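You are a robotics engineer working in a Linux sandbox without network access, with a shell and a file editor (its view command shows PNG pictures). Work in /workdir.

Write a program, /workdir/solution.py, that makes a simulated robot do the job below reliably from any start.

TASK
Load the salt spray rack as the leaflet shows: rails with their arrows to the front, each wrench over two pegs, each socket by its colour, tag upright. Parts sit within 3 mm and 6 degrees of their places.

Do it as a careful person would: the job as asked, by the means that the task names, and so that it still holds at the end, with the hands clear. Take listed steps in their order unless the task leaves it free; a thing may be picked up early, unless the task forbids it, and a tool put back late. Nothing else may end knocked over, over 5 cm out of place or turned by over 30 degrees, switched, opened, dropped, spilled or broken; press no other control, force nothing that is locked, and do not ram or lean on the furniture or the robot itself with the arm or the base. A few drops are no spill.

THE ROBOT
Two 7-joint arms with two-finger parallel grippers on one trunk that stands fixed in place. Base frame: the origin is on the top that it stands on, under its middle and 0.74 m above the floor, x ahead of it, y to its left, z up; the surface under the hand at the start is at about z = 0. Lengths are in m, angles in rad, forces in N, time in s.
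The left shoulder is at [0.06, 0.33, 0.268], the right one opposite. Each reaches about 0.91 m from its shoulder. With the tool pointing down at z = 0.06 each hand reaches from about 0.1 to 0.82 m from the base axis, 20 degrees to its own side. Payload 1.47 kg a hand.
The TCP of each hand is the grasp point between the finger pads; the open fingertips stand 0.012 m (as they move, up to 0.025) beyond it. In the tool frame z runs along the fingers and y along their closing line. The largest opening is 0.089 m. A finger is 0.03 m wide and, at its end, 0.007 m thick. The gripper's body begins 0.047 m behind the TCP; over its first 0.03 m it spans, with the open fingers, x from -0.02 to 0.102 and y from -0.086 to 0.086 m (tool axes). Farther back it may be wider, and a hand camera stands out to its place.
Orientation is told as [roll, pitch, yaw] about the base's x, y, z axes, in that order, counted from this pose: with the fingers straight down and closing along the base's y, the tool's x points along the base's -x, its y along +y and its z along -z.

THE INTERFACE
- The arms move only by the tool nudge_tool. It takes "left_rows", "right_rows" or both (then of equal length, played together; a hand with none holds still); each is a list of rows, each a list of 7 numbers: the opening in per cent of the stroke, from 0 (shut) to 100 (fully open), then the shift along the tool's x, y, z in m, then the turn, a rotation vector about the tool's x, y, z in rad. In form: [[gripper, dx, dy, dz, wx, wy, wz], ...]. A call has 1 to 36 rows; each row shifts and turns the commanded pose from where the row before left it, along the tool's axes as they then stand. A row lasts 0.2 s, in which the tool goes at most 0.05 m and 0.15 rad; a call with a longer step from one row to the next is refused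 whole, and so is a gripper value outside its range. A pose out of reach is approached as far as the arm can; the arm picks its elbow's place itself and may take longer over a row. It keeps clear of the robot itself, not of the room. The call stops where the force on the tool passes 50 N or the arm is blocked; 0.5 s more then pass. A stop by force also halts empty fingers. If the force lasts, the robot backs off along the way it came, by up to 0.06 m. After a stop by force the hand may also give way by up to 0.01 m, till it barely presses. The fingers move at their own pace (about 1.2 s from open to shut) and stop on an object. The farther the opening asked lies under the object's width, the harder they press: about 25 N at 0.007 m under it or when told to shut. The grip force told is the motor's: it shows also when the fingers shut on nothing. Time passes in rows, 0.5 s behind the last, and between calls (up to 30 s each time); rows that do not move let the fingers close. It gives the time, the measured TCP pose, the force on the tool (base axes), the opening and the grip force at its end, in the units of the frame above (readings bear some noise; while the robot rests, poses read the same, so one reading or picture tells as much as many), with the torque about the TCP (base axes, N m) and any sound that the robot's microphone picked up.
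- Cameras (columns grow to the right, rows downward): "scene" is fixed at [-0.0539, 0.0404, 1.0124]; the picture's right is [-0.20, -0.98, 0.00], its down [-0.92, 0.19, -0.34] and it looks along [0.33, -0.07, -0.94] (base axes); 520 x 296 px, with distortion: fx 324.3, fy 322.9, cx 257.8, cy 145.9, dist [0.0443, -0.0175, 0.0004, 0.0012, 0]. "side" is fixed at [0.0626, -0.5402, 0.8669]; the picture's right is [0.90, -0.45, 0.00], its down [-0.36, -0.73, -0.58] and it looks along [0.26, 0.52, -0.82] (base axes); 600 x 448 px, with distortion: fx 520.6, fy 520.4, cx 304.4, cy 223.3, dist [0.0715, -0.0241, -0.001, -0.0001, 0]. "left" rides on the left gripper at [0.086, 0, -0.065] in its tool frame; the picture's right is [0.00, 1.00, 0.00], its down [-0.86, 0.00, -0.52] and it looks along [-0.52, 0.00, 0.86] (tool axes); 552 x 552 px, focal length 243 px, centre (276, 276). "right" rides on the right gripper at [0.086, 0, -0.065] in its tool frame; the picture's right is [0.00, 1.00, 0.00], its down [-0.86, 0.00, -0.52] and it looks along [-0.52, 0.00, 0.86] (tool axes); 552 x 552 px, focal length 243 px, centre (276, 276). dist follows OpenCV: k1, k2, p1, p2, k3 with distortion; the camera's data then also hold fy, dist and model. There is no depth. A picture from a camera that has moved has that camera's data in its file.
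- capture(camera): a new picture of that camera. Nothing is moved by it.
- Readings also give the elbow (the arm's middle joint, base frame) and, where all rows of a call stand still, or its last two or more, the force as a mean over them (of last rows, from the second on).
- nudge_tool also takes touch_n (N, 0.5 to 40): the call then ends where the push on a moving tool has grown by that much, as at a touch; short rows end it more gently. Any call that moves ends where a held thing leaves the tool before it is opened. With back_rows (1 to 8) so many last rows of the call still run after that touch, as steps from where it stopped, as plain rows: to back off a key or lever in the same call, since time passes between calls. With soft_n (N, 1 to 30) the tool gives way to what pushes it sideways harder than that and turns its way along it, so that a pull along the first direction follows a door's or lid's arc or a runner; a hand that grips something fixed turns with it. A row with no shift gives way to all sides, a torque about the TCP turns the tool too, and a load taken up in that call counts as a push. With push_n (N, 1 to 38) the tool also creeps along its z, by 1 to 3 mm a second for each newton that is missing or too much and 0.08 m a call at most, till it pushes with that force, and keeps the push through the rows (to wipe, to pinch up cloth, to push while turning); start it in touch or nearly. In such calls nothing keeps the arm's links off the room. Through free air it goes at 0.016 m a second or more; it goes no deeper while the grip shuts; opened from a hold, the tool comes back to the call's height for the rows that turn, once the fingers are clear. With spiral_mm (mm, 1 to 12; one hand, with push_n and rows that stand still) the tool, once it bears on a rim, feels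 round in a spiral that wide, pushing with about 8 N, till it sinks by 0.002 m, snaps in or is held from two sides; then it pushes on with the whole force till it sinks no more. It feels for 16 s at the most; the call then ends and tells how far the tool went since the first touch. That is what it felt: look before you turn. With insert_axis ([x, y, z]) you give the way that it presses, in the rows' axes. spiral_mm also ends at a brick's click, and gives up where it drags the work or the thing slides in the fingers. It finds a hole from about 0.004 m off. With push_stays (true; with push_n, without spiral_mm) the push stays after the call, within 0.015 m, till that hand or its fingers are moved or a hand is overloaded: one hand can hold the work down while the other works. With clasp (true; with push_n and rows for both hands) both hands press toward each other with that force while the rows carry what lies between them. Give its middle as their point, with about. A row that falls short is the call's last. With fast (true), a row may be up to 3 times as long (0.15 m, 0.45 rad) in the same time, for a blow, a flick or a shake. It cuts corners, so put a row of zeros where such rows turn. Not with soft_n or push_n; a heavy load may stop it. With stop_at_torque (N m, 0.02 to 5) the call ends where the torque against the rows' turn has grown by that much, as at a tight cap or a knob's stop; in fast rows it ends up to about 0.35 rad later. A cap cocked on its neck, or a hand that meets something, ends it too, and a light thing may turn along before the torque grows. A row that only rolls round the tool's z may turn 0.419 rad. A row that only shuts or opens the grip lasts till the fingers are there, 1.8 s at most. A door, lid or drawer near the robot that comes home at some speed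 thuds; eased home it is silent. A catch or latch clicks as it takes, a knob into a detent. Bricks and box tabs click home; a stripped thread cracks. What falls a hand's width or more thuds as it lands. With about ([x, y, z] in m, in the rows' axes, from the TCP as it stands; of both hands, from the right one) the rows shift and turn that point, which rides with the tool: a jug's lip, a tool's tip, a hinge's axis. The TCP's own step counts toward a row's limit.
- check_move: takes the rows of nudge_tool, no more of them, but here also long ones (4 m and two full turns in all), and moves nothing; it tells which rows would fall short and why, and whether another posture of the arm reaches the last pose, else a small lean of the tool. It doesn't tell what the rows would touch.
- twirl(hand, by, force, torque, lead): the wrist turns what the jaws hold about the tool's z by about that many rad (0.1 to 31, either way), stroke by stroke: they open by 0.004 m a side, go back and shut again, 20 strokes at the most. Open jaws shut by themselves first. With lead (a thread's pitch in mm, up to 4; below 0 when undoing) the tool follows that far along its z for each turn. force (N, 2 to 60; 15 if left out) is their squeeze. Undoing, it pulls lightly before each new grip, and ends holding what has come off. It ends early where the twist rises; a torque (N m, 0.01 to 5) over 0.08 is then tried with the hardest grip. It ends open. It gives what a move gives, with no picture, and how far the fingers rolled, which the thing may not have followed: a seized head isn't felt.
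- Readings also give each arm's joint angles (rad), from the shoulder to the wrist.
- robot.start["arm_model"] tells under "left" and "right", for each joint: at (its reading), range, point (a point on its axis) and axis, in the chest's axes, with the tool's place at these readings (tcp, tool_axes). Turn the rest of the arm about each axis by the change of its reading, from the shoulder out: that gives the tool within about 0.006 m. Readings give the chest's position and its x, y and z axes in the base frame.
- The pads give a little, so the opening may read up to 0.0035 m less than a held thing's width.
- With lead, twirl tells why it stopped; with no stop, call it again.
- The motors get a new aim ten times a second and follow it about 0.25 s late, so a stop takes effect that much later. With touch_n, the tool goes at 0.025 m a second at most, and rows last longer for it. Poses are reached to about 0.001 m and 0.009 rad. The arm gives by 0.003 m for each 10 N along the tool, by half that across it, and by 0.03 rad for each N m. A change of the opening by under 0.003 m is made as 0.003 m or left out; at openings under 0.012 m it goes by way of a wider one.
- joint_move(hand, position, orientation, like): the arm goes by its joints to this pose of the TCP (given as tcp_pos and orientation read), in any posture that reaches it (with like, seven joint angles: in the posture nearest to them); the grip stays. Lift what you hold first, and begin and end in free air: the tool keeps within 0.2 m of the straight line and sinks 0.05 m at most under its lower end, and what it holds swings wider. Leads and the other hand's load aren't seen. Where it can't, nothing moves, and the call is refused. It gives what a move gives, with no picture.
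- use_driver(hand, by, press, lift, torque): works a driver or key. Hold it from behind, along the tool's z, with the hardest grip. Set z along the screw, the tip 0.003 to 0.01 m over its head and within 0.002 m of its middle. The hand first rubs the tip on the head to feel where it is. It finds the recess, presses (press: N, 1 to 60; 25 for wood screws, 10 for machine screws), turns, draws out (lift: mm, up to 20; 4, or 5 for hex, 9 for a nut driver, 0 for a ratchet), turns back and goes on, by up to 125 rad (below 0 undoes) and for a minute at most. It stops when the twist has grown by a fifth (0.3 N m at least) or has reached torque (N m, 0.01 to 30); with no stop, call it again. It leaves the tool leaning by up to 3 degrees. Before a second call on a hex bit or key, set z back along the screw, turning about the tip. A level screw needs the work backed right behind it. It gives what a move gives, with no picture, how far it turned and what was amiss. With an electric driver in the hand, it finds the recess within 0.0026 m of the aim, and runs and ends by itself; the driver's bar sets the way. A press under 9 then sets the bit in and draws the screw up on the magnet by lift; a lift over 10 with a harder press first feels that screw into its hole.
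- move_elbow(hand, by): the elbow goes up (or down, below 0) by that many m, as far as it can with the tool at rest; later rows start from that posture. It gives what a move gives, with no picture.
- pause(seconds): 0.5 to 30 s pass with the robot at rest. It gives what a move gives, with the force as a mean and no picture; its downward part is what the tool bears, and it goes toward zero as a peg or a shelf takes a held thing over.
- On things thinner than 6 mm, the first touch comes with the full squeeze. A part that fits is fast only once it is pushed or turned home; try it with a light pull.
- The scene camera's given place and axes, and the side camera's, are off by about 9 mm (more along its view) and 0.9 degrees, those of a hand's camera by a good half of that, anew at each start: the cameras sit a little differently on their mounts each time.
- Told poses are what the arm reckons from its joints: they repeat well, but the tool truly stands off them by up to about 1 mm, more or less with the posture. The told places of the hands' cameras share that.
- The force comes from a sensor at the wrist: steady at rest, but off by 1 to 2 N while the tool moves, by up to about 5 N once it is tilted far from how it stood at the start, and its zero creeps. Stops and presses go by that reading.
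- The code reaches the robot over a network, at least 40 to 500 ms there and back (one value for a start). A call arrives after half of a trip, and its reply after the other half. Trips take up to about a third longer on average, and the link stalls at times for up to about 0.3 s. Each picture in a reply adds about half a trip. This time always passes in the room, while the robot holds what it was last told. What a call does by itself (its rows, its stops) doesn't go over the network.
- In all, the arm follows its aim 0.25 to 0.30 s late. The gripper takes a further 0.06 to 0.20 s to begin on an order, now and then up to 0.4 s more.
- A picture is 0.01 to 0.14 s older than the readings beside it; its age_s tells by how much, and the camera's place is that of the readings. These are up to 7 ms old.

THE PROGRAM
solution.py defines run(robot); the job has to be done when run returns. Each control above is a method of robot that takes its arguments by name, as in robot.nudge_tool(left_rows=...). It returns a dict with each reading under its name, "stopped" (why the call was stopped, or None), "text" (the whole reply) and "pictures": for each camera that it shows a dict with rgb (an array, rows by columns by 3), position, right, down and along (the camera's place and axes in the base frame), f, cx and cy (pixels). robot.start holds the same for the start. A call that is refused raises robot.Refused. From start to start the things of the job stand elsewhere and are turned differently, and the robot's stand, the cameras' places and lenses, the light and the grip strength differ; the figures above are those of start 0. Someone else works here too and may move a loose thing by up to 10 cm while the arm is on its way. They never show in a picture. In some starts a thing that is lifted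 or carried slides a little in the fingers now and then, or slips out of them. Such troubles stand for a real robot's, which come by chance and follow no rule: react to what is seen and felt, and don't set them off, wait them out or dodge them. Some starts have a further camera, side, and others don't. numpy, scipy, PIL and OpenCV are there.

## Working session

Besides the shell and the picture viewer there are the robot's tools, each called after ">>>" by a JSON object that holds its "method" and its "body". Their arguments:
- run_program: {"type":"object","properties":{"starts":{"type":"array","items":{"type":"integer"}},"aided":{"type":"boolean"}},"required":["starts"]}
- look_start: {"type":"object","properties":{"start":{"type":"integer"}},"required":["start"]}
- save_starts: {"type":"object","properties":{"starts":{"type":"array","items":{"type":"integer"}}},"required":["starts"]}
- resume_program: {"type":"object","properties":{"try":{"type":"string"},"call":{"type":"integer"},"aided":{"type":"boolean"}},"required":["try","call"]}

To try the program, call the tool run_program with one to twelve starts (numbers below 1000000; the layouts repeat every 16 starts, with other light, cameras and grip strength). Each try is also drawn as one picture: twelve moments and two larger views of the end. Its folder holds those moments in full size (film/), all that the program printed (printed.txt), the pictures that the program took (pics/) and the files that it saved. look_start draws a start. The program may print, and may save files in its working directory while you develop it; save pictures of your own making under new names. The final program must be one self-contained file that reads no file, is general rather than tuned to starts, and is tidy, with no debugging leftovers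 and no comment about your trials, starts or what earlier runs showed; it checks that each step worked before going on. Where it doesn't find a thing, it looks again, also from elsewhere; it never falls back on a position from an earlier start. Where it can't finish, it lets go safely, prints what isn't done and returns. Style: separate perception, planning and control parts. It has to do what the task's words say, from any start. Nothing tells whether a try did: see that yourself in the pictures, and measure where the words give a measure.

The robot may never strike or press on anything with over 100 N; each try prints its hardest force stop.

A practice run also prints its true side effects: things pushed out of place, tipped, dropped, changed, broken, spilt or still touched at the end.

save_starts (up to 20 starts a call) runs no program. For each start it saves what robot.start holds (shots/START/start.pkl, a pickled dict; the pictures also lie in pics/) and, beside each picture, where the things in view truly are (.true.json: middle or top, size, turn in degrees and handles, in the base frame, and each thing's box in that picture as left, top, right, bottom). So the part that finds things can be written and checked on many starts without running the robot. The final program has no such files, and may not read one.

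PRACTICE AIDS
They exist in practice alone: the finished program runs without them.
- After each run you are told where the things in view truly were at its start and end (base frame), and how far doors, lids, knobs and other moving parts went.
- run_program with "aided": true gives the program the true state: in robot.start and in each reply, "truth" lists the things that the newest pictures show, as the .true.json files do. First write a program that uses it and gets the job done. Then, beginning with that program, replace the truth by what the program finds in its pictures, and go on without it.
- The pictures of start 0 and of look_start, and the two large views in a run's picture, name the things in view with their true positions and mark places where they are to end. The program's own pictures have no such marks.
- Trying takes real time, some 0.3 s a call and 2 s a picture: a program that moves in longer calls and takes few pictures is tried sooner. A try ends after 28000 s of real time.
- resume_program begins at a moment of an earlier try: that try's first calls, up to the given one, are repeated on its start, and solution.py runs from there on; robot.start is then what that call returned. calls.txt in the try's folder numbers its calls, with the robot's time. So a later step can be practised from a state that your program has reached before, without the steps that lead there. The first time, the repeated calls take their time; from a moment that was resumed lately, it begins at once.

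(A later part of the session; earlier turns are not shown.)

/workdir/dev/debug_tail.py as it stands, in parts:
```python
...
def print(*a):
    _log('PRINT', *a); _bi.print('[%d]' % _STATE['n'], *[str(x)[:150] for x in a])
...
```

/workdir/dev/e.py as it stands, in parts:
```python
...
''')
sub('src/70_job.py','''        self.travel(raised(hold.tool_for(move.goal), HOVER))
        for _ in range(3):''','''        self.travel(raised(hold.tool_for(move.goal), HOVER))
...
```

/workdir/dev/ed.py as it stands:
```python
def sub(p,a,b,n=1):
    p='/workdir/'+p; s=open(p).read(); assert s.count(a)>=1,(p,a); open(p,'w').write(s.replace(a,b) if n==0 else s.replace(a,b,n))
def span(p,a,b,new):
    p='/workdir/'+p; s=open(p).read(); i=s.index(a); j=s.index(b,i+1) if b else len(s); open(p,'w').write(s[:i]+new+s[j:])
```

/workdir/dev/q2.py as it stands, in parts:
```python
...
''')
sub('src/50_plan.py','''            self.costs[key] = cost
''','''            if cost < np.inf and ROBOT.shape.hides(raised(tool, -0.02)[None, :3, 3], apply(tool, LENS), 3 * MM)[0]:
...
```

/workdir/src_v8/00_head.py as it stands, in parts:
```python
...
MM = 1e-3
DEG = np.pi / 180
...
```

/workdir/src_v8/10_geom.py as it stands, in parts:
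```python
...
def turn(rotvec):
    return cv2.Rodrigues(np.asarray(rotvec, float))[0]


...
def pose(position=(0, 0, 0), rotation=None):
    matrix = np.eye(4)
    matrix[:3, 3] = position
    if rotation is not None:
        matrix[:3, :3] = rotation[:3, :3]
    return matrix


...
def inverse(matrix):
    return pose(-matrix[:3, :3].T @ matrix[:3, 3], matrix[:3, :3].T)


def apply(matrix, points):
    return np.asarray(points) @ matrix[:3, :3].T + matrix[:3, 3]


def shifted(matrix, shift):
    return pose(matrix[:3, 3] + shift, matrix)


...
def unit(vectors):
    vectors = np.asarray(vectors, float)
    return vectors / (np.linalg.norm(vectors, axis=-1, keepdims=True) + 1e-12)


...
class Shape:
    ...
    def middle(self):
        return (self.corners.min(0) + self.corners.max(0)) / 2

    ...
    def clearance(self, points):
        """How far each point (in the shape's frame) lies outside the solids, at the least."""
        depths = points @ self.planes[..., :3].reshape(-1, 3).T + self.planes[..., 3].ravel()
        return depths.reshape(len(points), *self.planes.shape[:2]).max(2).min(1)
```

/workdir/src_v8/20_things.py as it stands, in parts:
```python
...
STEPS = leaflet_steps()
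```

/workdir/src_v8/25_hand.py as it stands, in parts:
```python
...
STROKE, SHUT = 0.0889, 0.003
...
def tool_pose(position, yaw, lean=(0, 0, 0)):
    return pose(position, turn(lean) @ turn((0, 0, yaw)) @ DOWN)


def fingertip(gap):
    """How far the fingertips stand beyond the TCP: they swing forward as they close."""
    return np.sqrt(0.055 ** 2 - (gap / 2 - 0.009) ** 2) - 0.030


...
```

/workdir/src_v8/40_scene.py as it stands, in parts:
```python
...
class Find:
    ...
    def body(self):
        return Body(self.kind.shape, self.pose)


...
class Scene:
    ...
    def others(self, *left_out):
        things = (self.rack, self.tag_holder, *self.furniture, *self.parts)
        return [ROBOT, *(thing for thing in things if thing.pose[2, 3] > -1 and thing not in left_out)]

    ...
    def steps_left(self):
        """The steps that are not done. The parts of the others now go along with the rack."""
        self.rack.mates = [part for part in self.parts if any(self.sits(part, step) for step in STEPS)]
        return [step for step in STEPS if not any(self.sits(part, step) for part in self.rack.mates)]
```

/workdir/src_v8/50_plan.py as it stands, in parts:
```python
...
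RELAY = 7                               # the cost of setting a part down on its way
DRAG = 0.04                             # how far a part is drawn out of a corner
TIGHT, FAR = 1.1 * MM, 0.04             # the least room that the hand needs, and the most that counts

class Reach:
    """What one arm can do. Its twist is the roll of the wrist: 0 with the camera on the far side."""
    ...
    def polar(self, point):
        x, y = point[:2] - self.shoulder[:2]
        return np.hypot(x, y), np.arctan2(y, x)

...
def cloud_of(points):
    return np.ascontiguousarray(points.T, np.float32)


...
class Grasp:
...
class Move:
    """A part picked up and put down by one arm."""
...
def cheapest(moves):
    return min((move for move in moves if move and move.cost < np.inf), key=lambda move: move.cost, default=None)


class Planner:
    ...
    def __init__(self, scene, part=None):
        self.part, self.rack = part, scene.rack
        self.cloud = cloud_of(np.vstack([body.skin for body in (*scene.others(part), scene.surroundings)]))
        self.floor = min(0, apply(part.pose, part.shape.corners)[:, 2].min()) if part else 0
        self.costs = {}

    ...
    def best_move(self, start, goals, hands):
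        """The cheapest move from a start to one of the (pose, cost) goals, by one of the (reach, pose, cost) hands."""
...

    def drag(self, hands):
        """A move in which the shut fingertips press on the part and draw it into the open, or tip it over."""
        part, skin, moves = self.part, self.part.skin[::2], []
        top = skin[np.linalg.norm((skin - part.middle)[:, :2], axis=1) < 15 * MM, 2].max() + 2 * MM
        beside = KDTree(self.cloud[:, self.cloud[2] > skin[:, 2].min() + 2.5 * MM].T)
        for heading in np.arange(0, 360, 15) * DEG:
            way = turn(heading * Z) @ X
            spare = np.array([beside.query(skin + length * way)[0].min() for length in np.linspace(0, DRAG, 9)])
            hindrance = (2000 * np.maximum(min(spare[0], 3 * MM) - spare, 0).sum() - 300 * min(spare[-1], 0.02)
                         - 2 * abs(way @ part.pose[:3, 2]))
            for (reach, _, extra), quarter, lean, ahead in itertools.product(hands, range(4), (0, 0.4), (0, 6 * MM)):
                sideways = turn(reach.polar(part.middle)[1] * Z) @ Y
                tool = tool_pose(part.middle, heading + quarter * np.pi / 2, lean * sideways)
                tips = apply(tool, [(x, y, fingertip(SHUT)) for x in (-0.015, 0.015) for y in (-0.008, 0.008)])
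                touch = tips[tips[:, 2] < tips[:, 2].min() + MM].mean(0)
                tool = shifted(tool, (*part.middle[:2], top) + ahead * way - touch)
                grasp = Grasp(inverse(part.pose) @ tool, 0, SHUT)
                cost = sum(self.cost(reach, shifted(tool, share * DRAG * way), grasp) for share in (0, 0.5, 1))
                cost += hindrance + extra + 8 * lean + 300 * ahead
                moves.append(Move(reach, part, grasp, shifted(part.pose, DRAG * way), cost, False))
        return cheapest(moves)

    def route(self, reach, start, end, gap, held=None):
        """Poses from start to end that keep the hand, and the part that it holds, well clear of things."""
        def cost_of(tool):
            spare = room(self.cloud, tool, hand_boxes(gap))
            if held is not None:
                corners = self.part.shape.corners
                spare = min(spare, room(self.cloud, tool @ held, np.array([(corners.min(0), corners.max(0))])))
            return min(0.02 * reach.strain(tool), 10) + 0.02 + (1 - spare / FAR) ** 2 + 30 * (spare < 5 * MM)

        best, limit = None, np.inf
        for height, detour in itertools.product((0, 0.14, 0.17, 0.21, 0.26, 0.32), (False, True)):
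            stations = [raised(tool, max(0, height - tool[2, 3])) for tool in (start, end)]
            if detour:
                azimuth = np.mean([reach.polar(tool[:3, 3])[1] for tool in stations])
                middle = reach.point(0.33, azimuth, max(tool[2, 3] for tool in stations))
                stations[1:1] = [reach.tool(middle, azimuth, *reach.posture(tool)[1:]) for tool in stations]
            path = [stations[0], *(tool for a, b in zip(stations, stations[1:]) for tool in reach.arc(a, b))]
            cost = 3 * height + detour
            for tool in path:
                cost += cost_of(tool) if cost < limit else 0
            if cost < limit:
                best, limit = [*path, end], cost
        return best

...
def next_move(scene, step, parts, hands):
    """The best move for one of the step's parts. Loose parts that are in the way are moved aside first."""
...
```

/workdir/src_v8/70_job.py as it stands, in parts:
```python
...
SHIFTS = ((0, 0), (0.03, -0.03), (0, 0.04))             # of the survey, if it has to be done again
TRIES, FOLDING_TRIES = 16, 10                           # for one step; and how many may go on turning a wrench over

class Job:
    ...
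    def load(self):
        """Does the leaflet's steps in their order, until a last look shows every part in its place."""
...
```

```bash
cd /workdir; python3 - <<'E'
import sys; sys.path.insert(0,'dev')
from ed import *
P='src/50_plan.py'
sub(P,"DRAG = 0.04                             # how far a part is drawn out of a corner\n",
      "DRAGS = (15, 30, 50, 80)                # how far (mm) a part may be drawn out of a corner\n")
sub(P,'''        self.part, self.rack = part, scene.rack
        self.cloud = cloud_of(np.vstack([body.skin for body in (*scene.others(part), scene.surroundings)]))
''','''        self.part, self.rack, self.bodies = part, scene.rack, [*scene.others(part), scene.surroundings]
        self.cloud = cloud_of(np.vstack([body.skin for body in self.bodies]))
''')
span(P,"    def drag(self, hands):","    def route(",'''    def slides(self, hands):
        """The (cost, shift) of each way that the part can slide without pushing anything: best to an easy grasp."""
        def depths(shift):
            return np.array([-body.shape.clearance(apply(inverse(body.pose), skin + shift)).min() for body in near])

        part, skin = self.part, self.part.skin + 1.5 * MM * Z
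        near = [body for body in self.bodies
                if np.linalg.norm(body.middle - part.middle) < body.shape.radius + part.shape.radius + DRAGS[-1] * MM]
        beside, allowed = KDTree(self.cloud[:, self.cloud[2] > skin[:, 2].min() + MM].T), np.maximum(depths(0), 0) + MM
        for way in (turn(heading * DEG * Z) @ X for heading in range(0, 360, 15)):
            for length in range(5, DRAGS[-1] + 1, 5):
                if (depths(shift := length * MM * way) > allowed).any():
                    break
                if length in DRAGS:
                    place, spare = shifted(part.pose, shift), min(beside.query(skin + shift)[0].min(), 0.02)
                    lift = self.best_move(place, [(place, 0)], hands)
                    rolling = 1 - abs(way @ part.pose[:3, 2])
                    yield min(lift.cost if lift else np.inf, 30) - 300 * spare + length / 40 + 2 * rolling, shift

    def drag(self, hands):
        """A move in which the shut fingertips press on the part and draw it into the open, or tip it over."""
        part, skin, best = self.part, self.part.skin[::2], None
        top = skin[np.linalg.norm((skin - part.middle)[:, :2], axis=1) < 15 * MM, 2].max() + 2 * MM
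        for bound, shift in sorted(self.slides(hands), key=lambda slide: slide[0]):
            if best and best.cost < bound:
                break
            for (reach, _, extra), quarter, lean, ahead in itertools.product(hands, range(4), (0, 0.4), (0, 6 * MM)):
                sideways = turn(reach.polar(part.middle)[1] * Z) @ Y
                tool = tool_pose(part.middle, np.arctan2(shift[1], shift[0]) + quarter * np.pi / 2, lean * sideways)
                tips = apply(tool, [(x, y, fingertip(SHUT)) for x in (-0.015, 0.015) for y in (-0.008, 0.008)])
                touch = tips[tips[:, 2] < tips[:, 2].min() + MM].mean(0)
                tool = shifted(tool, (*part.middle[:2], top) + ahead * unit(shift) - touch)
                grasp = Grasp(inverse(part.pose) @ tool, 0, SHUT)
                cost = np.mean([self.cost(reach, shifted(tool, share * shift), grasp) for share in np.arange(5) / 4])
                cost += bound + extra + 8 * lean + 300 * ahead
                best = cheapest([best, Move(reach, part, grasp, shifted(part.pose, shift), cost, False)])
        return best

''')
sub('src/70_job.py','TRIES, FOLDING_TRIES = 16, 10 ','TRIES, FOLDING_TRIES = 18, 12 ')
E
cd dev; cat > d154.py <<'E'
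from lib import *
out=pickle.load(open('cases/S_154.pk','rb'))
hands=[(Reach(s),tool_pose((0.3,0.3*Reach(s).sign,0.3),0),0) for s in ('left','right')]
for k,st in enumerate(out):
    S=Scene(); T=[S.rack,S.tag_holder,*S.furniture,*S.parts]
    for t,(p,l) in zip(T,st): t.pose,t.lost=p,l
    S.steps_left(); w=S.parts[4]; w.face_down=True; msg='%d %s'%(k,(w.middle/MM).round())
    for _ in range(3):
        t=time.time(); m=next_move(S,STEPS[4],[w],hands)
        if not m: msg+=' NONE'; break
        kind='drag' if not m.grasp.width else 'fold' if m.fold else 'final' if m.final else 'relay'
        msg+=' | %s %s %s c%.1f %.0fs'%(m.part.kind.name[:5],kind,((m.goal-m.part.pose)[:2,3]/MM).round(),m.cost,time.time()-t); m.part.pose=m.goal
        if kind in('fold','final'): break
    print(msg,flush=True)
E
OMP_NUM_THREADS=1 python3 d154.py
```

```text
0 [314. -59.   4.] | black drag [80.  0.] c16.5 8s | black relay [-164.  649.] c14.2 3s | black fold [97.  0.] c6.0 0s
1 [275. -60.   4.] | black drag [-80.   0.] c14.5 6s | black relay [ 35. 650.] c14.3 2s | black fold [97.  0.] c6.0 0s
2 [300. -74.   5.] | black relay [-70. 664.] c17.4 2s | black fold [97.  0.] c6.0 0s
3 [ 309. -103.    5.] | black drag [-4. 14.] c4.9 17s | black relay [-75. 678.] c13.0 3s | black fold [97.  0.] c6.0 0s
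4 [ 310. -130.    4.] | black drag [-8. 29.] c4.3 21s | black relay [-73. 691.] c13.0 3s | black fold [97.  0.] c6.0 0s
```

```bash
cd /workdir; cat build.sh; ls; ls runs | tail -8; wc -l src/*; grep -n "DRAG" src/*.py
```

```text
#!/bin/bash
# build.sh [debug [extra tails]]
cd /workdir; cat src/*.py > solution.py
if [ "$1" = debug ]; then cat dev/debug_tail.py >> solution.py; shift; for f in "$@"; do cat dev/$f >> solution.py; done; fi
python3 -c "exec(open('solution.py').read())" && wc -l solution.py
build.sh
clean_025.py
clean_028.py
clean_029.py
clean_034.py
dev
pics
runs
shots
solution.py
src
src_v2
src_v3
src_v4
src_v5
src_v6
src_v7
src_v8
start0
tab.py
tab2.py
v
035_start148
035_start149
036_start150
036_start151
036_start152
036_start153
036_start154
036_start155
    21 src/00_head.py
   221 src/10_geom.py
   296 src/20_things.py
    35 src/25_hand.py
   276 src/30_view.py
   137 src/35_search.py
   301 src/40_scene.py
   359 src/50_plan.py
    99 src/60_arm.py
   389 src/70_job.py
  2134 total
src/50_plan.py:9:DRAGS = (15, 30, 50, 80)                # how far (mm) a part may be drawn out of a corner
src/50_plan.py:284:                if np.linalg.norm(body.middle - part.middle) < body.shape.radius + part.shape.radius + DRAGS[-1] * MM]
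src/50_plan.py:287:            for length in range(5, DRAGS[-1] + 1, 5):
src/50_plan.py:290:                if length in DRAGS:
```

```bash
cd /workdir; cat src/50_plan.py
```

```text
# ======================================================================================
# Planning: arm postures, grasps and routes
# ======================================================================================

HOVER = 0.08                            # the hand looks from this far over a grasp, and arrives there
RELAY = 7                               # the cost of setting a part down on its way
DRAGS = (15, 30, 50, 80)                # how far (mm) a part may be drawn out of a corner
TIGHT, FAR = 1.1 * MM, 0.04             # the least room that the hand needs, and the most that counts


class Reach:
    """What one arm can do. Its twist is the roll of the wrist: 0 with the camera on the far side."""

    def __init__(self, side):
        self.sign = 1 if side == 'left' else -1
        self.shoulder = np.array([0.06, 0.33 * self.sign, 0.268])
        self.barred = []                # poses that have proved to be of no use

    def polar(self, point):
        x, y = point[:2] - self.shoulder[:2]
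        return np.hypot(x, y), np.arctan2(y, x)

    def point(self, radius, azimuth, height):
        return np.array([*self.shoulder[:2] + radius * np.array([np.cos(azimuth), np.sin(azimuth)]), height])

    def posture(self, tool):
        """The wrist's azimuth, its twist, and the tool's lean in the axes of its yaw."""
        lean = unit(np.cross(-Z, tool[:3, 2])) * angle_between(-Z, tool[:3, 2])
        yaw = yaw_of(turn(-lean) @ tool[:3, :3] @ DOWN)
        _, azimuth = self.polar(apply(tool, (0, 0, -0.247)))
        return azimuth, wrap(yaw - azimuth - np.pi), turn((0, 0, -yaw)) @ lean

    def tool(self, position, azimuth, twist, lean=(0, 0, 0)):
        yaw = azimuth + np.pi + twist
        return tool_pose(position, yaw, turn((0, 0, yaw)) @ lean)

    def strain(self, tool):
        """The cost of the posture at that pose, which grows toward the arm's limits."""
        azimuth, twist, _ = self.posture(tool)
        outward = np.array([np.cos(azimuth), np.sin(azimuth), 0])
        wrist = apply(tool, (0, 0, -0.247)) - 0.076 * unit(outward - (outward @ tool[:3, 2]) * tool[:3, 2])
        span = np.linalg.norm(wrist - self.shoulder)
        forearm = np.linspace(self.shoulder, apply(tool, (0, 0, -0.247)), 12)[:, :2]
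        margins = np.array([(span - 0.115) / 0.07, (0.632 - span) / 0.04, (2.85 - abs(twist)) / 0.6,
                            (2.3 - abs(azimuth)) / 0.3, ((wrist - self.shoulder) @ outward - 0.103) / 0.03,
                            (np.linalg.norm(forearm - MAST, axis=1).min() - 0.12) / 0.05,
                            (np.linalg.norm(forearm - self.shoulder[:2] * (1, -1), axis=1).min() - 0.19) / 0.08])
        if margins.min() < 0 or any(close_to(tool, other, 0.02, 0.2) for other in self.barred):
            return np.inf
        return 0.05 * abs(twist) + 4 * (span < 0.165) + 2 * (np.clip(1 - margins, 0, 1) ** 2).sum()

    def arc(self, a, b):
        """Poses on the way from a to b: round the shoulder, and twisting within the wrist's range."""
        ends = [np.hstack([*self.polar(tool[:3, 3]), tool[2, 3], *self.posture(tool)]) for tool in (a, b)]
        radius, azimuth, height, wrist_azimuth, twist, *lean = ends[1] - ends[0]
        length = np.linalg.norm([radius, azimuth * max(ends[0][0], ends[1][0]), height])
        count = int(max(length / 0.042, np.hypot(wrist_azimuth + twist, np.linalg.norm(lean)) / 0.135)) + 1
        return [self.tool(self.point(*mix[:3]), mix[3], mix[4], mix[5:]) for mix in np.linspace(*ends, count + 1)[1:]]


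def cloud_of(points):
    return np.ascontiguousarray(points.T, np.float32)


def room(cloud, frame, boxes):
    """The least distance from the boxes, set in a frame, to the points in the cloud's columns."""
    frame, boxes = np.float32(inverse(frame)), np.float32(boxes)[..., None]
    local = frame[:3, :3] @ cloud + frame[:3, 3:]
    local = local.compress(((local > boxes.min((0, 1)) - FAR) & (local < boxes.max((0, 1)) + FAR)).all(0), axis=1)
    outside = np.maximum(np.maximum(boxes[:, 0] - local, local - boxes[:, 1]), 0)
    return float(np.einsum('bkp,bkp->bp', outside, outside).min(initial=FAR ** 2)) ** 0.5


def lowest(frame, boxes):
    return frame[2, 3] + (boxes * frame[2, :3]).min(1).sum(1).min()


@dataclass(eq=False)
class Grasp:
    tool: np.ndarray                    # in the part's frame
    width: float                        # 0 if the fingertips only press on the part
    gap: float                          # the opening with which the fingers come and go
    cost: float = 0.0


@cache
def skin_of(kind):
    return cloud_of(kind.shape.skin[::2])


@cache
def grasps_of(kind):
    grasps = []
    for grip, sign, pitch in itertools.product(kind.grips, (1, -1), np.arange(0, 360, 15) * DEG):
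        y, width = sign * np.array(grip.axis, float), grip.width * MM
        z = turn(y * pitch) @ (X if y[2] else -Z)
        centred = pose(np.multiply(grip.middle, MM), np.c_[np.cross(y, z), y, z])
        for (rank, depth), offset in itertools.product(enumerate(grip.depths), grip.offsets):
            tool = centred @ pose((offset * MM, 0, depth * MM - fingertip(width)))
            if room(skin_of(kind), tool, hand_boxes(width + 6 * MM)) > 2 * MM:
                cost = grip.cost + 0.8 * rank + abs(offset) / 10
                grasps += [Grasp(tool, width, max(width + spare * MM, 13 * MM), cost + extra)
                           for spare, extra in ((13, 0), (6.5, 0.8))]
    return grasps


@lru_cache(20000)
def clears(kind, grasp, up):
    """Whether the open hand gets past the part itself as it comes and goes along `up`, in the tool's axes."""
    return all(room(skin_of(kind), grasp.tool @ pose(np.multiply(up, height)), hand_boxes(grasp.gap)) > 1.8 * MM
               for height in (7 * MM, 15 * MM, 30 * MM))


@cache
def fold_of(kind):
    """The hand's poses as it takes a wrench by one ring and folds it over the other one, which stays on the table,
    and where the wrench then lies; all in its frame.

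    The fingers' corners pinch the ring. The hand leans along past the upright; then the ring turns between them.
    """
    (tip, radius, top), angles = kind.shape.corners.max(0), np.linspace(0, np.pi, 25)
    length, leans = 2 * tip - radius, np.interp(angles / DEG, (0, 110, 180), (-50, 60, -10)) * DEG
    along = radius - tip + length * (0.75 - np.clip(np.cos(angles), -0.75, 0.75))
    heights = length * np.sin(angles) + top * (np.abs(np.cos(angles)) - 1)
    rings = np.array([tool_pose((x, 0, z), np.pi, lean * Y) for x, z, lean in zip(along, heights, leans)])
    pinch = pose((15 * MM, 0, -fingertip(2 * radius)) - (top - 2 * MM) * rings[0, 2, :3])
    return rings @ pinch, flat_pose(along[0] + along[-1], 0)


def awkwardness(tools):
    """The cost of each pose's lean; most of all, the fingers should close along a level line."""
    lean, slant = np.arccos(np.clip(-tools[..., 2, 2], -1, 1)), np.abs(tools[..., 2, 1])
    return np.where((lean < 63 * DEG) & (slant < 0.6), 3 * lean ** 2 + 10 * slant ** 2, np.inf)


@dataclass(eq=False)
class Move:
    """A part picked up and put down by one arm."""
    reach: Reach
    part: Thing
    grasp: Grasp
    goal: np.ndarray
    cost: float
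    final: bool = True                  # or is it only set down, to be taken anew?
    fold: list = ()                     # the hand's poses, if it folds the part over instead of carrying it

    @property
    def pick(self):
        return self.part.pose @ self.grasp.tool

    @property
    def place(self):
        return self.goal @ self.grasp.tool


def cheapest(moves):
    return min((move for move in moves if move and move.cost < np.inf), key=lambda move: move.cost, default=None)


class Planner:
    """Plans for the scene as it stands, but for the part that is to be moved."""

    def __init__(self, scene, part=None):
        self.part, self.rack, self.bodies = part, scene.rack, [*scene.others(part), scene.surroundings]
        self.cloud = cloud_of(np.vstack([body.skin for body in self.bodies]))
        self.floor = min(0, apply(part.pose, part.shape.corners)[:, 2].min()) if part else 0
        self.costs = {}

    def cost(self, reach, tool, grasp):
        """The cost of coming down to that pose with the fingers open, and of closing them there in plain sight."""
        key = (reach.sign, grasp.gap, *(tool[:3].ravel() * 4000 + 0.37).astype(int))
        if key not in self.costs:
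            boxes = np.vstack([hand_boxes(grasp.gap), finger_boxes(grasp.width)[:2]])
            floor = lowest(tool, boxes) - self.floor
            cost = reach.strain(tool) + reach.strain(raised(tool, HOVER)) if floor > TIGHT else np.inf
            for height, wanted in ((0, 9 * MM), (HOVER / 2, 15 * MM), (HOVER, 20 * MM)):
                if cost < np.inf:
                    spare = min(room(self.cloud, raised(tool, height), boxes), floor + height)
                    cost += 5 * max(0, 1 - spare / wanted) ** 2 if spare > TIGHT else np.inf
            if cost < np.inf and ROBOT.shape.hides(raised(tool, -0.02)[None, :3, 3], apply(tool, LENS), 3 * MM)[0]:
                cost = np.inf
            self.costs[key] = cost
        clear = self.costs[key] < np.inf and clears(self.part.kind, grasp, tuple(tool[2, :3].round(2)))
        return self.costs[key] if clear else np.inf

    def best_move(self, start, goals, hands):
        """The cheapest move from a start to one of the (pose, cost) goals, by one of the (reach, pose, cost) hands."""
        if not goals:
            return None
        best, limit, grasps = None, np.inf, grasps_of(self.part.kind)
        tools, (ends, end_costs) = np.array([grasp.tool for grasp in grasps]), map(np.array, zip(*goals))
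        bounds = ((awkwardness(start @ tools) + [grasp.cost for grasp in grasps])[:, None]
                  + awkwardness(ends @ tools[:, None]) + end_costs)
        for index, (reach, now, extra) in itertools.product(np.argsort(bounds.min(1)), hands):
            if bounds[index].min() >= limit:
                break
            grasp, pick = grasps[index], start @ tools[index]
            so_far = extra + self.cost(reach, pick, grasp) + 0.25 * angle_of(inverse(now) @ pick) ** 0.5
            for end in np.argsort(bounds[index]):
                if (cost := so_far + bounds[index, end]) >= limit:
                    break
                place = ends[end] @ grasp.tool
                cost += self.cost(reach, place, grasp) + 0.1 * angle_of(inverse(pick) @ place)
                if cost < limit:
                    best, limit = Move(reach, self.part, grasp, ends[end], cost), cost
        return best

    def stops(self):
        """Poses in which the part can be set down for a while: near the rack, with much room around."""
        kind, clutter = self.part.kind, KDTree(self.cloud[:2].T)
        spots = np.array(list(itertools.product(np.arange(0.15, 0.6, 0.025), np.arange(-0.45, 0.55, 0.025))))
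        worth = (np.minimum(clutter.query(spots)[0], kind.shape.radius + 0.06)
                 - 0.08 * np.linalg.norm(spots - self.rack.pose[:2, 3], axis=1))
        stops, roll = [], flat_pose(0, 0, 0, 0 if kind.period else np.arctan2(*self.part.pose[2, :2]))
        for _ in range(4):
            spot = spots[worth.argmax()]
            worth[np.linalg.norm(spots - spot, axis=1) < 0.15] = -1
            stops += [flat_pose(*spot, 0, yaw) @ rest @ roll for rest in kind.rests([0])
                      for yaw in np.arange(8 if kind.period or abs(rest[2, 2]) < 0.99 else 1) * np.pi / 4]
        return [stop for stop in stops if clutter.query(apply(stop, kind.shape.skin[::9])[:, :2])[0].min() > 0.015]

    def set_down(self, stops, hands):
        if move := self.best_move(self.part.pose, stops, hands):
            move.final = False
        return move

    def aside(self, hands):
        """A move that takes the part out of the way, and leaves it as near to upright as it can."""
        return self.set_down([(stop, 4 * angle_between(stop[:3, 2], Z) ** 2) for stop in self.stops()], hands)

    def fold(self, x, y, yaw, hands, margin):
        """The move that folds a wrench over, if it lies on the table like that."""
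        corners = self.part.shape.corners
        start, width = flat_pose(x, y, corners[:, 2].max(), yaw), np.ptp(corners[:, 1])
        way, goal = (start @ poses for poses in fold_of(self.part.kind))
        grasp = Grasp(inverse(start) @ way[0], width, width + 13 * MM)
        move = cheapest(Move(reach, self.part, grasp, goal, extra + max(map(reach.strain, way[::3])), False, [*way])
                        for reach, _, extra in hands)
        if move and room(self.cloud, goal, np.array([(corners.min(0), corners.max(0))])) > margin:
            move.cost += self.cost(move.reach, way[0], grasp) + self.cost(move.reach, way[-1], grasp)
            move.grasp = replace(grasp, tool=inverse(self.part.pose) @ way[0])
            if move.cost < np.inf and all(room(self.cloud, tool, hand_boxes(width)) > margin for tool in way):
                return move

    def turn_over(self, hands):
        """A move that folds a wrench over or, if there is no room for that, takes it to a free strip of table."""
        part, clutter = self.part, KDTree(self.cloud[:2].T)
        here = (self.fold(*part.pose[:2, 3], yaw_of(part.pose) + end, hands, 0.008) for end in (0, np.pi))
        if part.skin[:, 2].max() < 12 * MM and (move := cheapest(here)):
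            return move
        strip, stops = np.linspace(-1.3, 2.1, 16)[:, None] * part.shape.radius * X, []
        for x, y, yaw in itertools.product(np.arange(0.15, 0.65, 0.04), np.arange(-0.45, 0.6, 0.04), range(12)):
            stop = flat_pose(x, y, part.shape.corners[:, 2].max(), yaw * 30 * DEG)
            if (clutter.query(apply(stop, strip)[:, :2])[0].min() > 0.035
                    and (move := self.fold(x, y, yaw_of(stop), hands, 0.014))):
                stops += [(stop @ flat_pose(0, 0, 0, end), move.cost) for end in (0, np.pi)]
        return self.set_down(stops, hands)

    def plan(self, goal, hands):
        """The part's move to its goal or, if there is no easy one, to a spot from where it can be taken on."""
        kind = self.part.kind
        if self.part.face_down and (move := self.turn_over(hands)):
            return move
        goals = [(goal @ flat_pose(0, 0, 0, yaw), 0 if kind.as_shown(yaw) else 3) for yaw in kind.turns]
        moves = [self.best_move(self.part.pose, goals, hands)]
        if not (moves[0] and moves[0].cost < 2 * RELAY) and self.aside(hands):
            for _ in range(3):
                goals = [(stop, RELAY + onward.cost) for stop in self.stops()
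                         if (onward := self.best_move(stop, goals, hands))]
                moves.append(self.set_down(goals, hands))
                if any(moves):
                    break
        return cheapest(moves)

    def slides(self, hands):
        """The (cost, shift) of each way that the part can slide without pushing anything: best to an easy grasp."""
        def depths(shift):
            return np.array([-body.shape.clearance(apply(inverse(body.pose), skin + shift)).min() for body in near])

        part, skin = self.part, self.part.skin + 1.5 * MM * Z
        near = [body for body in self.bodies
                if np.linalg.norm(body.middle - part.middle) < body.shape.radius + part.shape.radius + DRAGS[-1] * MM]
        beside, allowed = KDTree(self.cloud[:, self.cloud[2] > skin[:, 2].min() + MM].T), np.maximum(depths(0), 0) + MM
        for way in (turn(heading * DEG * Z) @ X for heading in range(0, 360, 15)):
            for length in range(5, DRAGS[-1] + 1, 5):
                if (depths(shift := length * MM * way) > allowed).any():
                    break
                if length in DRAGS:
                    place, spare = shifted(part.pose, shift), min(beside.query(skin + shift)[0].min(), 0.02)
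                    lift = self.best_move(place, [(place, 0)], hands)
                    rolling = 1 - abs(way @ part.pose[:3, 2])
                    yield min(lift.cost if lift else np.inf, 30) - 300 * spare + length / 40 + 2 * rolling, shift

    def drag(self, hands):
        """A move in which the shut fingertips press on the part and draw it into the open, or tip it over."""
        part, skin, best = self.part, self.part.skin[::2], None
        top = skin[np.linalg.norm((skin - part.middle)[:, :2], axis=1) < 15 * MM, 2].max() + 2 * MM
        for bound, shift in sorted(self.slides(hands), key=lambda slide: slide[0]):
            if best and best.cost < bound:
                break
            for (reach, _, extra), quarter, lean, ahead in itertools.product(hands, range(4), (0, 0.4), (0, 6 * MM)):
                sideways = turn(reach.polar(part.middle)[1] * Z) @ Y
                tool = tool_pose(part.middle, np.arctan2(shift[1], shift[0]) + quarter * np.pi / 2, lean * sideways)
                tips = apply(tool, [(x, y, fingertip(SHUT)) for x in (-0.015, 0.015) for y in (-0.008, 0.008)])
                touch = tips[tips[:, 2] < tips[:, 2].min() + MM].mean(0)
                tool = shifted(tool, (*part.middle[:2], top) + ahead * unit(shift) - touch)
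                grasp = Grasp(inverse(part.pose) @ tool, 0, SHUT)
                cost = np.mean([self.cost(reach, shifted(tool, share * shift), grasp) for share in np.arange(5) / 4])
                cost += bound + extra + 8 * lean + 300 * ahead
                best = cheapest([best, Move(reach, part, grasp, shifted(part.pose, shift), cost, False)])
        return best

    def route(self, reach, start, end, gap, held=None):
        """Poses from start to end that keep the hand, and the part that it holds, well clear of things."""
        def cost_of(tool):
            spare = room(self.cloud, tool, hand_boxes(gap))
            if held is not None:
                corners = self.part.shape.corners
                spare = min(spare, room(self.cloud, tool @ held, np.array([(corners.min(0), corners.max(0))])))
            return min(0.02 * reach.strain(tool), 10) + 0.02 + (1 - spare / FAR) ** 2 + 30 * (spare < 5 * MM)

        best, limit = None, np.inf
        for height, detour in itertools.product((0, 0.14, 0.17, 0.21, 0.26, 0.32), (False, True)):
            stations = [raised(tool, max(0, height - tool[2, 3])) for tool in (start, end)]
            if detour:
                azimuth = np.mean([reach.polar(tool[:3, 3])[1] for tool in stations])
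                middle = reach.point(0.33, azimuth, max(tool[2, 3] for tool in stations))
                stations[1:1] = [reach.tool(middle, azimuth, *reach.posture(tool)[1:]) for tool in stations]
            path = [stations[0], *(tool for a, b in zip(stations, stations[1:]) for tool in reach.arc(a, b))]
            cost = 3 * height + detour
            for tool in path:
                cost += cost_of(tool) if cost < limit else 0
            if cost < limit:
                best, limit = [*path, end], cost
        return best

    def vantage(self, reach, spot, height, twist):
        """A pose from where the hand's camera looks down on the spot, as near to the wish as is safe."""
        radius, azimuth = reach.polar(spot)
        for rise, back in itertools.product((0, 0.05, 0.1, 0.16), (0, 0.05, 0.1, -0.05)):
            tool = reach.tool(reach.point(np.clip(radius, 0.29, 0.6) - back, azimuth, height + rise), azimuth, twist)
            tool = shifted(tool, -0.035 * tool[:3, 0])
            if reach.strain(tool) < 2.5 and room(self.cloud, tool, hand_boxes(STROKE)) > 0.03:
                return tool


def next_move(scene, step, parts, hands):
    """The best move for one of the step's parts. Loose parts that are in the way are moved aside first."""
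    def aside(body, margin):
        gaps = {other: body.shape.clearance(apply(inverse(body.pose), other.skin)).min()
                for other in scene.loose_parts() if other.kind is not step.kind}
        moves = (Planner(scene, other).aside(hands) for other in sorted(gaps, key=gaps.get) if gaps[other] < margin)
        return next(filter(None, moves), None)

    goal = Body(step.kind.shape, scene.goal(step))
    return (aside(goal, 2 * MM) or cheapest(Planner(scene, part).plan(goal.pose, hands) for part in parts)
            or aside(parts[0], 0.03) or aside(goal, 0.04) or Planner(scene, parts[0]).drag(hands))
```

```bash
cd /workdir; cat src/70_job.py
```

```text
# ======================================================================================
# Control 2: the job
# ======================================================================================

# Where each hand waits (x, y, z, twist), and from where it surveys the table (x, y, yaw in degrees).
PARKS = {'left': (0.30, 0.54, 0.35, -2.2), 'right': (0.32, -0.52, 0.36, 2.2)}
SURVEYS = {'left': ((0.36, -0.12, 15), (0.42, 0.16, 45), (0.38, 0.32, 90), (0.32, 0.40, 180), (0.28, 0.08, 180),
                    (0.13, 0.08, 150)),
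           'right': ((0.38, -0.36, -80), (0.32, -0.28, 180))}
SHIFTS = ((0, 0), (0.03, -0.03), (0, 0.04))             # of the survey, if it has to be done again
TRIES, FOLDING_TRIES = 18, 12                           # for one step; and how many may go on turning a wrench over


class Job:
    def __init__(self, robot):
        self.arms = [Arm(robot, 'left'), Arm(robot, 'right')]
        self.arm = self.arms[0]         # the one at work; the other one is parked
        self.scene = Scene()
        self.hold = None                # the part in its hand
        self.sought = set()             # the other parts that a step has already searched for
        self.chance = np.random.default_rng(0)

    # ---- getting about

    def travel(self, tool):
        arm, hold = self.arm, self.hold
        planner = Planner(self.scene, hold and hold.part)
        arm.follow(planner.route(arm.reach, arm.aim, tool, max(arm.gap, arm.opening), hold and hold.pose))

    def park(self):
        *position, twist = PARKS[self.arm.side]
        self.travel(self.arm.reach.tool(position, self.arm.reach.polar(position)[1], twist))

    def use(self, arm):
        if arm is not self.arm:
            self.park()
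            self.arm = arm

    def straighten(self):
        """Takes the hand up into free air, and there brings the arm back to its plain posture."""
        reach = self.arm.reach
        azimuth, twist, _ = reach.posture(self.arm.tool)
        azimuth, twist = reach.sign * np.clip(reach.sign * azimuth, -0.9, 0.3), np.clip(twist, -2, 2)
        position = reach.point(0.36, azimuth, 0.35)
        self.travel(reach.tool(position, azimuth, twist))
        self.arm.straighten(position, twist)

    # ---- looking

    def look_at(self, spot, heights, twists):
        """Views of the spot, one for each height and twist of the hand."""
        views, planner = [], Planner(self.scene)
        for height, twist in zip(heights, twists):
            if (tool := planner.vantage(self.arm.reach, spot, height, twist)) is not None:
                self.travel(tool)
                views.append(self.arm.look())
        return views

    def survey(self, arm, shift):
        """Views of that arm's side of the table."""
        self.use(arm)
        arm.opening, views = STROKE, []
        for x, y, yaw in SURVEYS[arm.side]:
            self.travel(tool_pose((x + shift[0], y + shift[1], 0.31), yaw * DEG))
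            views.append(arm.look())
        return views

    def begin(self):
        """Raises both hands, calibrates their cameras on the rack and finds all things."""
        left, right = self.arms
        for arm in (right, left):
            radius, azimuth = arm.reach.polar(arm.tool[:3, 3])
            arm.follow([pose(arm.reach.point(min(radius, 0.42), azimuth, 0.36), arm.tool)])
        right.straighten(np.array(PARKS['right'][:3]), PARKS['right'][3])
        left.straighten(np.array([0.36, 0.1, 0.36]), -2.2)
        scene = self.scene
        for shift in SHIFTS:
            views = self.survey(left, shift)
            scene.find_rack(views)
            if scene.rack.lost:
                continue
            views += self.look_at(scene.rack.middle, (0.15, 0.19, 0.15), (1.75, 0, -1.9))
            views += self.survey(right, shift)
            views += self.look_at(scene.rack.middle, (0.15, 0.19, 0.15), (-1.9, 0, 1.75))
            calibrate([scene.rack], views, (28, 20, 14, 10, 7, 5, 3, 2, 2))
            if all(credit(scene.rack, [view]) > FOUND for view in views if view.shows(scene.rack.skin).mean() > 0.5):
                scene.search([thing for thing in scene.furniture if thing.lost], views)
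                if not any(thing.lost for thing in scene.furniture) or shift is SHIFTS[-1]:
                    return scene.search(scene.parts, views)
        raise Trouble('the rack was not found')

    def stand_by(self, spot):
        """Takes an open hand that can look at the spot, and gives the spot's radius and azimuth for it."""
        if self.arm.reach.polar(spot)[0] > 0.62:
            self.use(min(self.arms, key=lambda arm: arm.reach.polar(spot)[0]))
        self.arm.opening = STROKE
        return self.arm.reach.polar(spot)

    def look_closer(self, part, views):
        """Looks at both ends or faces of a part that may have fallen over, and settles anew how it lies."""
        _, azimuth = self.stand_by(part.middle)
        x, y, _ = part.pose[:3, 1 if part.kind is TAG else 2]
        for heading in np.arctan2(y, x) + np.array([0, np.pi]):
            spot = part.middle + 0.075 * turn(heading * Z) @ X
            views = views + self.look_at(spot, [0.1], [np.clip(wrap(heading - azimuth), -2.2, 2.2)])
        part.lost, part.leads = True, part.leads[:-1]
        self.scene.search([part], views, around(part.middle, 0.07), fallen=True)

    def look_at_face(self, part):
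        """Looks down on a wrench that may have fallen on its face. It is folded over twice at the most."""
        self.stand_by(part.middle)
        views = self.look_at(part.middle, (0.09, 0.09), (0.8, -0.8))
        self.scene.check(part, views)
        part.face_down = part.pose[2, 2] > 0.85 and part.folds < 2 and blank(part, views, self.scene.others(part))

    def find(self, thing):
        """Searches for a lost thing: around its last place, around where it went missing, and all over the table."""
        def search(views, area):
            scene.review(views)
            lost = [other for other in (scene.rack, *scene.parts) if other.lost]
            scene.search(lost, views, area, fallen=True)
            for other in lost:
                if other.kind.two_ended and not other.lost:
                    self.look_closer(other, views)
                elif other.kind.lettered and not other.lost:
                    self.look_at_face(other)

        scene, shift = self.scene, self.chance.uniform(-0.025, 0.025, 3)
        if not thing.leads or thing.lost_at is None:
            thing.lost_at = thing.middle
        for spot in (thing.middle, thing.lost_at)[:1 + (np.linalg.norm(thing.middle - thing.lost_at) > 0.1)]:
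            if thing.lost and spot[2] > -1:
                radius, _ = self.stand_by(spot)
                twist = np.copysign(1.9 if radius > 0.24 else 0.8, self.arm.reach.posture(self.arm.tool)[1])
                if views := self.look_at(spot + shift, (0.18, 0.18, 0.18), (twist, 0, -twist)):
                    search(views, around(spot, 0.22))
        if thing.lost:
            arms = sorted(self.arms, key=lambda arm: arm is not self.arm)
            search([view for arm in arms for view in self.survey(arm, shift)], TABLE)
        if thing.lost:
            raise Trouble(f'the {thing.kind.name} was not found')

    # ---- one part

    def plan(self, step, parts):
        """The next move. If there is none, the parts are to be looked at anew."""
        hands = [(arm.reach, arm.tool, 0.4 * (arm is not self.arm)) for arm in self.arms]
        if move := next_move(self.scene, step, parts, hands):
            return move
        for part in parts:
            part.lost = True
        raise Trouble(f'no way was found to take the {step.name} to its place')

    def feasible(self, move, planner):
        """Asks the robot whether its arm can go the whole way. If not, the pose in question is barred."""
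        arm, grasp = self.arm, move.grasp
        pick, place = raised(move.pick, HOVER), raised(move.place, HOVER)
        for second_go in (False, True):
            if second_go or (arm.askew and distance(arm.tool, pick) > 0.02):
                self.straighten()
            there = [*planner.route(arm.reach, arm.aim, pick, grasp.gap), move.pick, move.pick]
            onward = move.fold or [*planner.route(arm.reach, pick, place, grasp.width, inverse(grasp.tool)), move.place]
            if arm.can_follow(there + onward):
                return True
        arm.reach.barred.append(onward[-1] if arm.can_follow(there) else move.pick)
        return False

    def approach(self, step):
        """Brings a hand over the part to be moved next, and gives the move as planned on a look from there."""
        scene, seen = self.scene, None
        for _ in range(10):
            parts = [part for part in scene.of_kind(step.kind) if part not in scene.rack.mates]
            for thing in (scene.rack, *parts, *(part for part in scene.parts if (step, part) not in self.sought)):
                if thing.lost:
                    self.sought.add((step, thing))
                    self.find(thing)
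                    return None
            move = self.plan(step, [seen] if seen in parts else parts)
            hover = raised(move.pick, HOVER)
            if move.part is seen and close_to(self.arm.tool, hover, 0.012, 0.3):
                return move
            self.use(next(arm for arm in self.arms if arm.reach is move.reach))
            seen = None
            if self.feasible(move, Planner(scene, move.part)):
                self.arm.opening = move.grasp.gap
                self.travel(hover)
                view, seen = self.arm.look(), move.part
                scene.check(seen, [view])
                if not seen.lost:
                    seen.read_features([view], scene.others(seen))
                scene.review([view])
        raise Trouble(f'the {step.name} could not be approached')

    def pick(self, move):
        """Comes down on the part with a last look, and takes hold of it."""
        arm, part, scene = self.arm, move.part, self.scene
        if abs(arm.opening - move.grasp.gap) > MM:
            arm.open_to(move.grasp.gap)
        expected = move.pick
        arm.reach.barred.append(expected)       # until it has worked
        arm.follow([raised(expected, HOVER * 0.9), raised(expected, 0.03)], 0.005, touch_n=6)
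        scene.check(part, [arm.look()])
        if part.lost or distance(move.pick, expected) > 5 * MM:
            raise Trouble(f'the {part.kind.name} is no longer where it was')
        pick = pose(move.pick[:3, 3], expected)
        arm.follow([raised(pick, 0.027), raised(pick, 5 * MM)], 0.005, touch_n=6)
        grazing = lowest(pick, finger_boxes(move.grasp.width)) < 2 * MM
        if arm.try_path([raised(pick, -4 * MM * grazing)], 0.0015, touch_n=4):
            arm.rise(0.5 * MM, 0.002)
        arm.open_to(0)
        if arm.holds and -4 * MM < arm.gap - move.grasp.width < 2.5 * MM:
            view, closing = arm.look(), arm.tool[:3, 1]
            centred = shifted(part.pose, closing * (closing @ (arm.tool[:3, 3] - pick[:3, 3])))
            score, place = part.match(centred, [view], part.slack / 4, (3, 2), scene.others(part))
            if score > GONE or move.grasp.width < 4.5 * MM:     # between the fingers, little shows of a thin part
                part.mates, part.leads, part.pose = [], [], place
                arm.reach.barred.pop()
                self.hold = Hold(part, view)
                return
        arm.open_to(min(max(move.grasp.gap, arm.gap + 8 * MM), STROKE))
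        part.lost = True
        raise Trouble(f'the fingers did not close on the {part.kind.name}')

    def drag(self, move):
        """Presses the shut fingertips on the part and draws it along."""
        arm = self.arm
        move.part.lost = True
        arm.follow([raised(move.pick, HOVER * 0.9), raised(move.pick, 5 * MM)], 0.005, touch_n=6)
        arm.try_path([raised(move.pick, -8 * MM)], 0.0015, touch_n=4)
        arm.try_path([arm.aim] * 5 + [shifted(arm.aim, (move.goal - move.part.pose)[:3, 3])], 0.003, push_n=6)
        arm.open_to(0.01)
        arm.rise(HOVER, 0.015)

    def fold(self, move):
        """Folds the held wrench over onto its other face, and lets go of it."""
        way = [shifted(tool, (self.arm.aim - move.fold[0])[:3, 3]) for tool in move.fold]
        try:
            self.arm.follow(way[1:-1], 0.005, touch_n=20)
            self.lower(way[-1], 4 * MM)
            move.part.folds += 1
        finally:
            self.let_go(move.grasp.gap)
            move.part.pose = move.part.home = move.goal

    def line_up(self, move, step, height):
        """Brings the held part to that height over its goal, as the hand's camera sees the two."""
        arm, hold, scene = self.arm, self.hold, self.scene
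        turned = inverse(scene.goal(step)) @ move.goal
        for _ in range(4):
            view = arm.look()
            if not hold.update(view):
                raise Trouble(f'the {hold.part.kind.name} is not as it was in the hand')
            if move.final:
                scene.check_rack(view)
                if scene.rack.lost:
                    raise Trouble('the rack is no longer where it was')
                move.goal = scene.goal(step) @ turned
            ready = raised(hold.tool_for(move.goal), height)
            if close_to(arm.tool, ready, 3 * MM, 2 * DEG):
                return
            arm.follow([raised(ready, max(0, arm.aim[2, 3] - ready[2, 3])), ready], 0.005, touch_n=6)

    def lower(self, tool, height):
        """Lowers the held part from that height until it bears, and gives how far over the pose that was."""
        self.arm.try_path([raised(tool, height), raised(tool, -4 * MM)], 0.0015, touch_n=4)
        return self.arm.tool[2, 3] - tool[2, 3]

    def put(self, move, step):
        """Lifts the held part, sets it on its goal, and tells whether it went all the way down."""
        arm, hold = self.arm, self.hold
        depth = step.depth if move.final else 0
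        arm.rise(0.02, 0.007)
        arm.rise(HOVER - 0.02, 0.025)
        self.travel(raised(hold.tool_for(move.goal), HOVER))
        if hold.edge_on:
            hold.measure_droop(arm.look())
        for _ in range(3):
            self.line_up(move, step, depth + 7 * MM)
            seat = hold.tool_for(move.goal)
            if self.lower(seat, depth + 5 * MM) > 2.5 * MM and move.final:
                arm.try_path([pose((*arm.aim[:2, 3], seat[2, 3]), seat)], 0.001, touch_n=7)
                if arm.tool[2, 3] - seat[2, 3] > depth - 3 * MM:
                    arm.feel_down()
            left = arm.tool[2, 3] - seat[2, 3]
            if left < depth - 3 * MM or not move.final:
                return left < 2.5 * MM
            arm.rise(depth + 7 * MM - left, 0.004)
        raise Trouble(f'the {step.name} did not go onto its place')

    def let_go(self, gap):
        """Opens the hand and lifts it off the part, which counts as lost until it is seen again."""
        arm, part = self.arm, self.hold.part
        part.pose, part.lost, self.hold = arm.tool @ self.hold.pose, True, None
        arm.open_to(gap)
        arm.rise(0.03, 0.008)
        arm.opening = STROKE
        arm.rise(HOVER - 0.03, 0.025)

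    def confirm(self, move):
        """Looks whether the part has stayed where it was put."""
        arm, part, scene = self.arm, move.part, self.scene
        view = arm.look()
        part.pose, part.slack = move.goal, RESTING
        if move.final:
            scene.rack.mates.append(part)
            scene.check_rack(view)
        scene.check(part, [view], SEATED if move.final else RESTING)
        if part.kind is RAIL and not part.lost:
            part.read_features([view], scene.others(part))
        if part.kind.two_ended and part.strayed and move.final:
            self.look_closer(part, [view])

    def do(self, step):
        """Makes one move toward a step. Whether the step is then done is told by what the scene shows."""
        move = self.approach(step)
        if move and not move.grasp.width:
            self.drag(move)
        elif move and move.fold:
            self.pick(move)
            self.fold(move)
        elif move:
            self.pick(move)
            down = self.put(move, step)
            self.let_go(move.grasp.gap)
            if down:
                self.confirm(move)

    def recover(self):
        """Puts a part that the hand still holds back where it came from, and lifts the hand clear."""
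        arm, hold = self.arm, self.hold
        if hold:
            with suppress(Trouble):
                if arm.holds:
                    arm.rise(0.03, 0.007)
                    self.travel(raised(hold.tool_for(hold.part.home), HOVER))
                    arm.follow([raised(hold.tool_for(hold.part.home), 0.02)], 0.005, touch_n=6)
            with suppress(Trouble):
                if arm.holds:
                    self.lower(raised(arm.aim, -arm.aim[2, 3]), arm.aim[2, 3])
            with suppress(Trouble):
                self.let_go(hold.gap + 9 * MM)
        with suppress(Trouble):
            arm.try_path([raised(arm.aim, max(0.01, 0.14 - arm.aim[2, 3]))], 0.015)

    def inspect(self):
        """Looks the loaded rack over from three sides."""
        scene = self.scene
        views = self.look_at(scene.rack.middle, (0.2, 0.2, 0.2), (1.9, 0, -1.9))
        scene.check(scene.rack, views)
        for part in scene.parts:
            scene.check_seat(part, views)
        for rail in scene.of_kind(RAIL):
            if not rail.lost:
                rail.read_features(views, scene.others(rail))

    def load(self):
        """Does the leaflet's steps in their order, until a last look shows every part in its place."""
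        tries, inspected = dict.fromkeys(STEPS, 0), False
        while (steps := self.scene.steps_left()) or not inspected:
            try:
                if steps:
                    step, inspected = steps[0], False
                    tries[step] += 1
                    if tries[step] > TRIES:
                        return
                    for part in self.scene.of_kind(step.kind):
                        part.face_down &= tries[step] <= FOLDING_TRIES
                    self.do(step)
                else:
                    inspected = True
                    self.inspect()
            except Trouble as trouble:
                print(f'Trying again: {trouble}.')
                self.recover()


def run(robot):
    job = Job(robot)
    try:
        job.begin()
        job.load()
        job.park()
    except (Trouble, robot.Refused) as trouble:
        print(f'Stopped: {trouble}.')
        job.recover()
    steps = job.scene.steps_left()
    print('Not done: ' + ', '.join(step.name for step in steps) if steps else 'The rack is loaded.')
```

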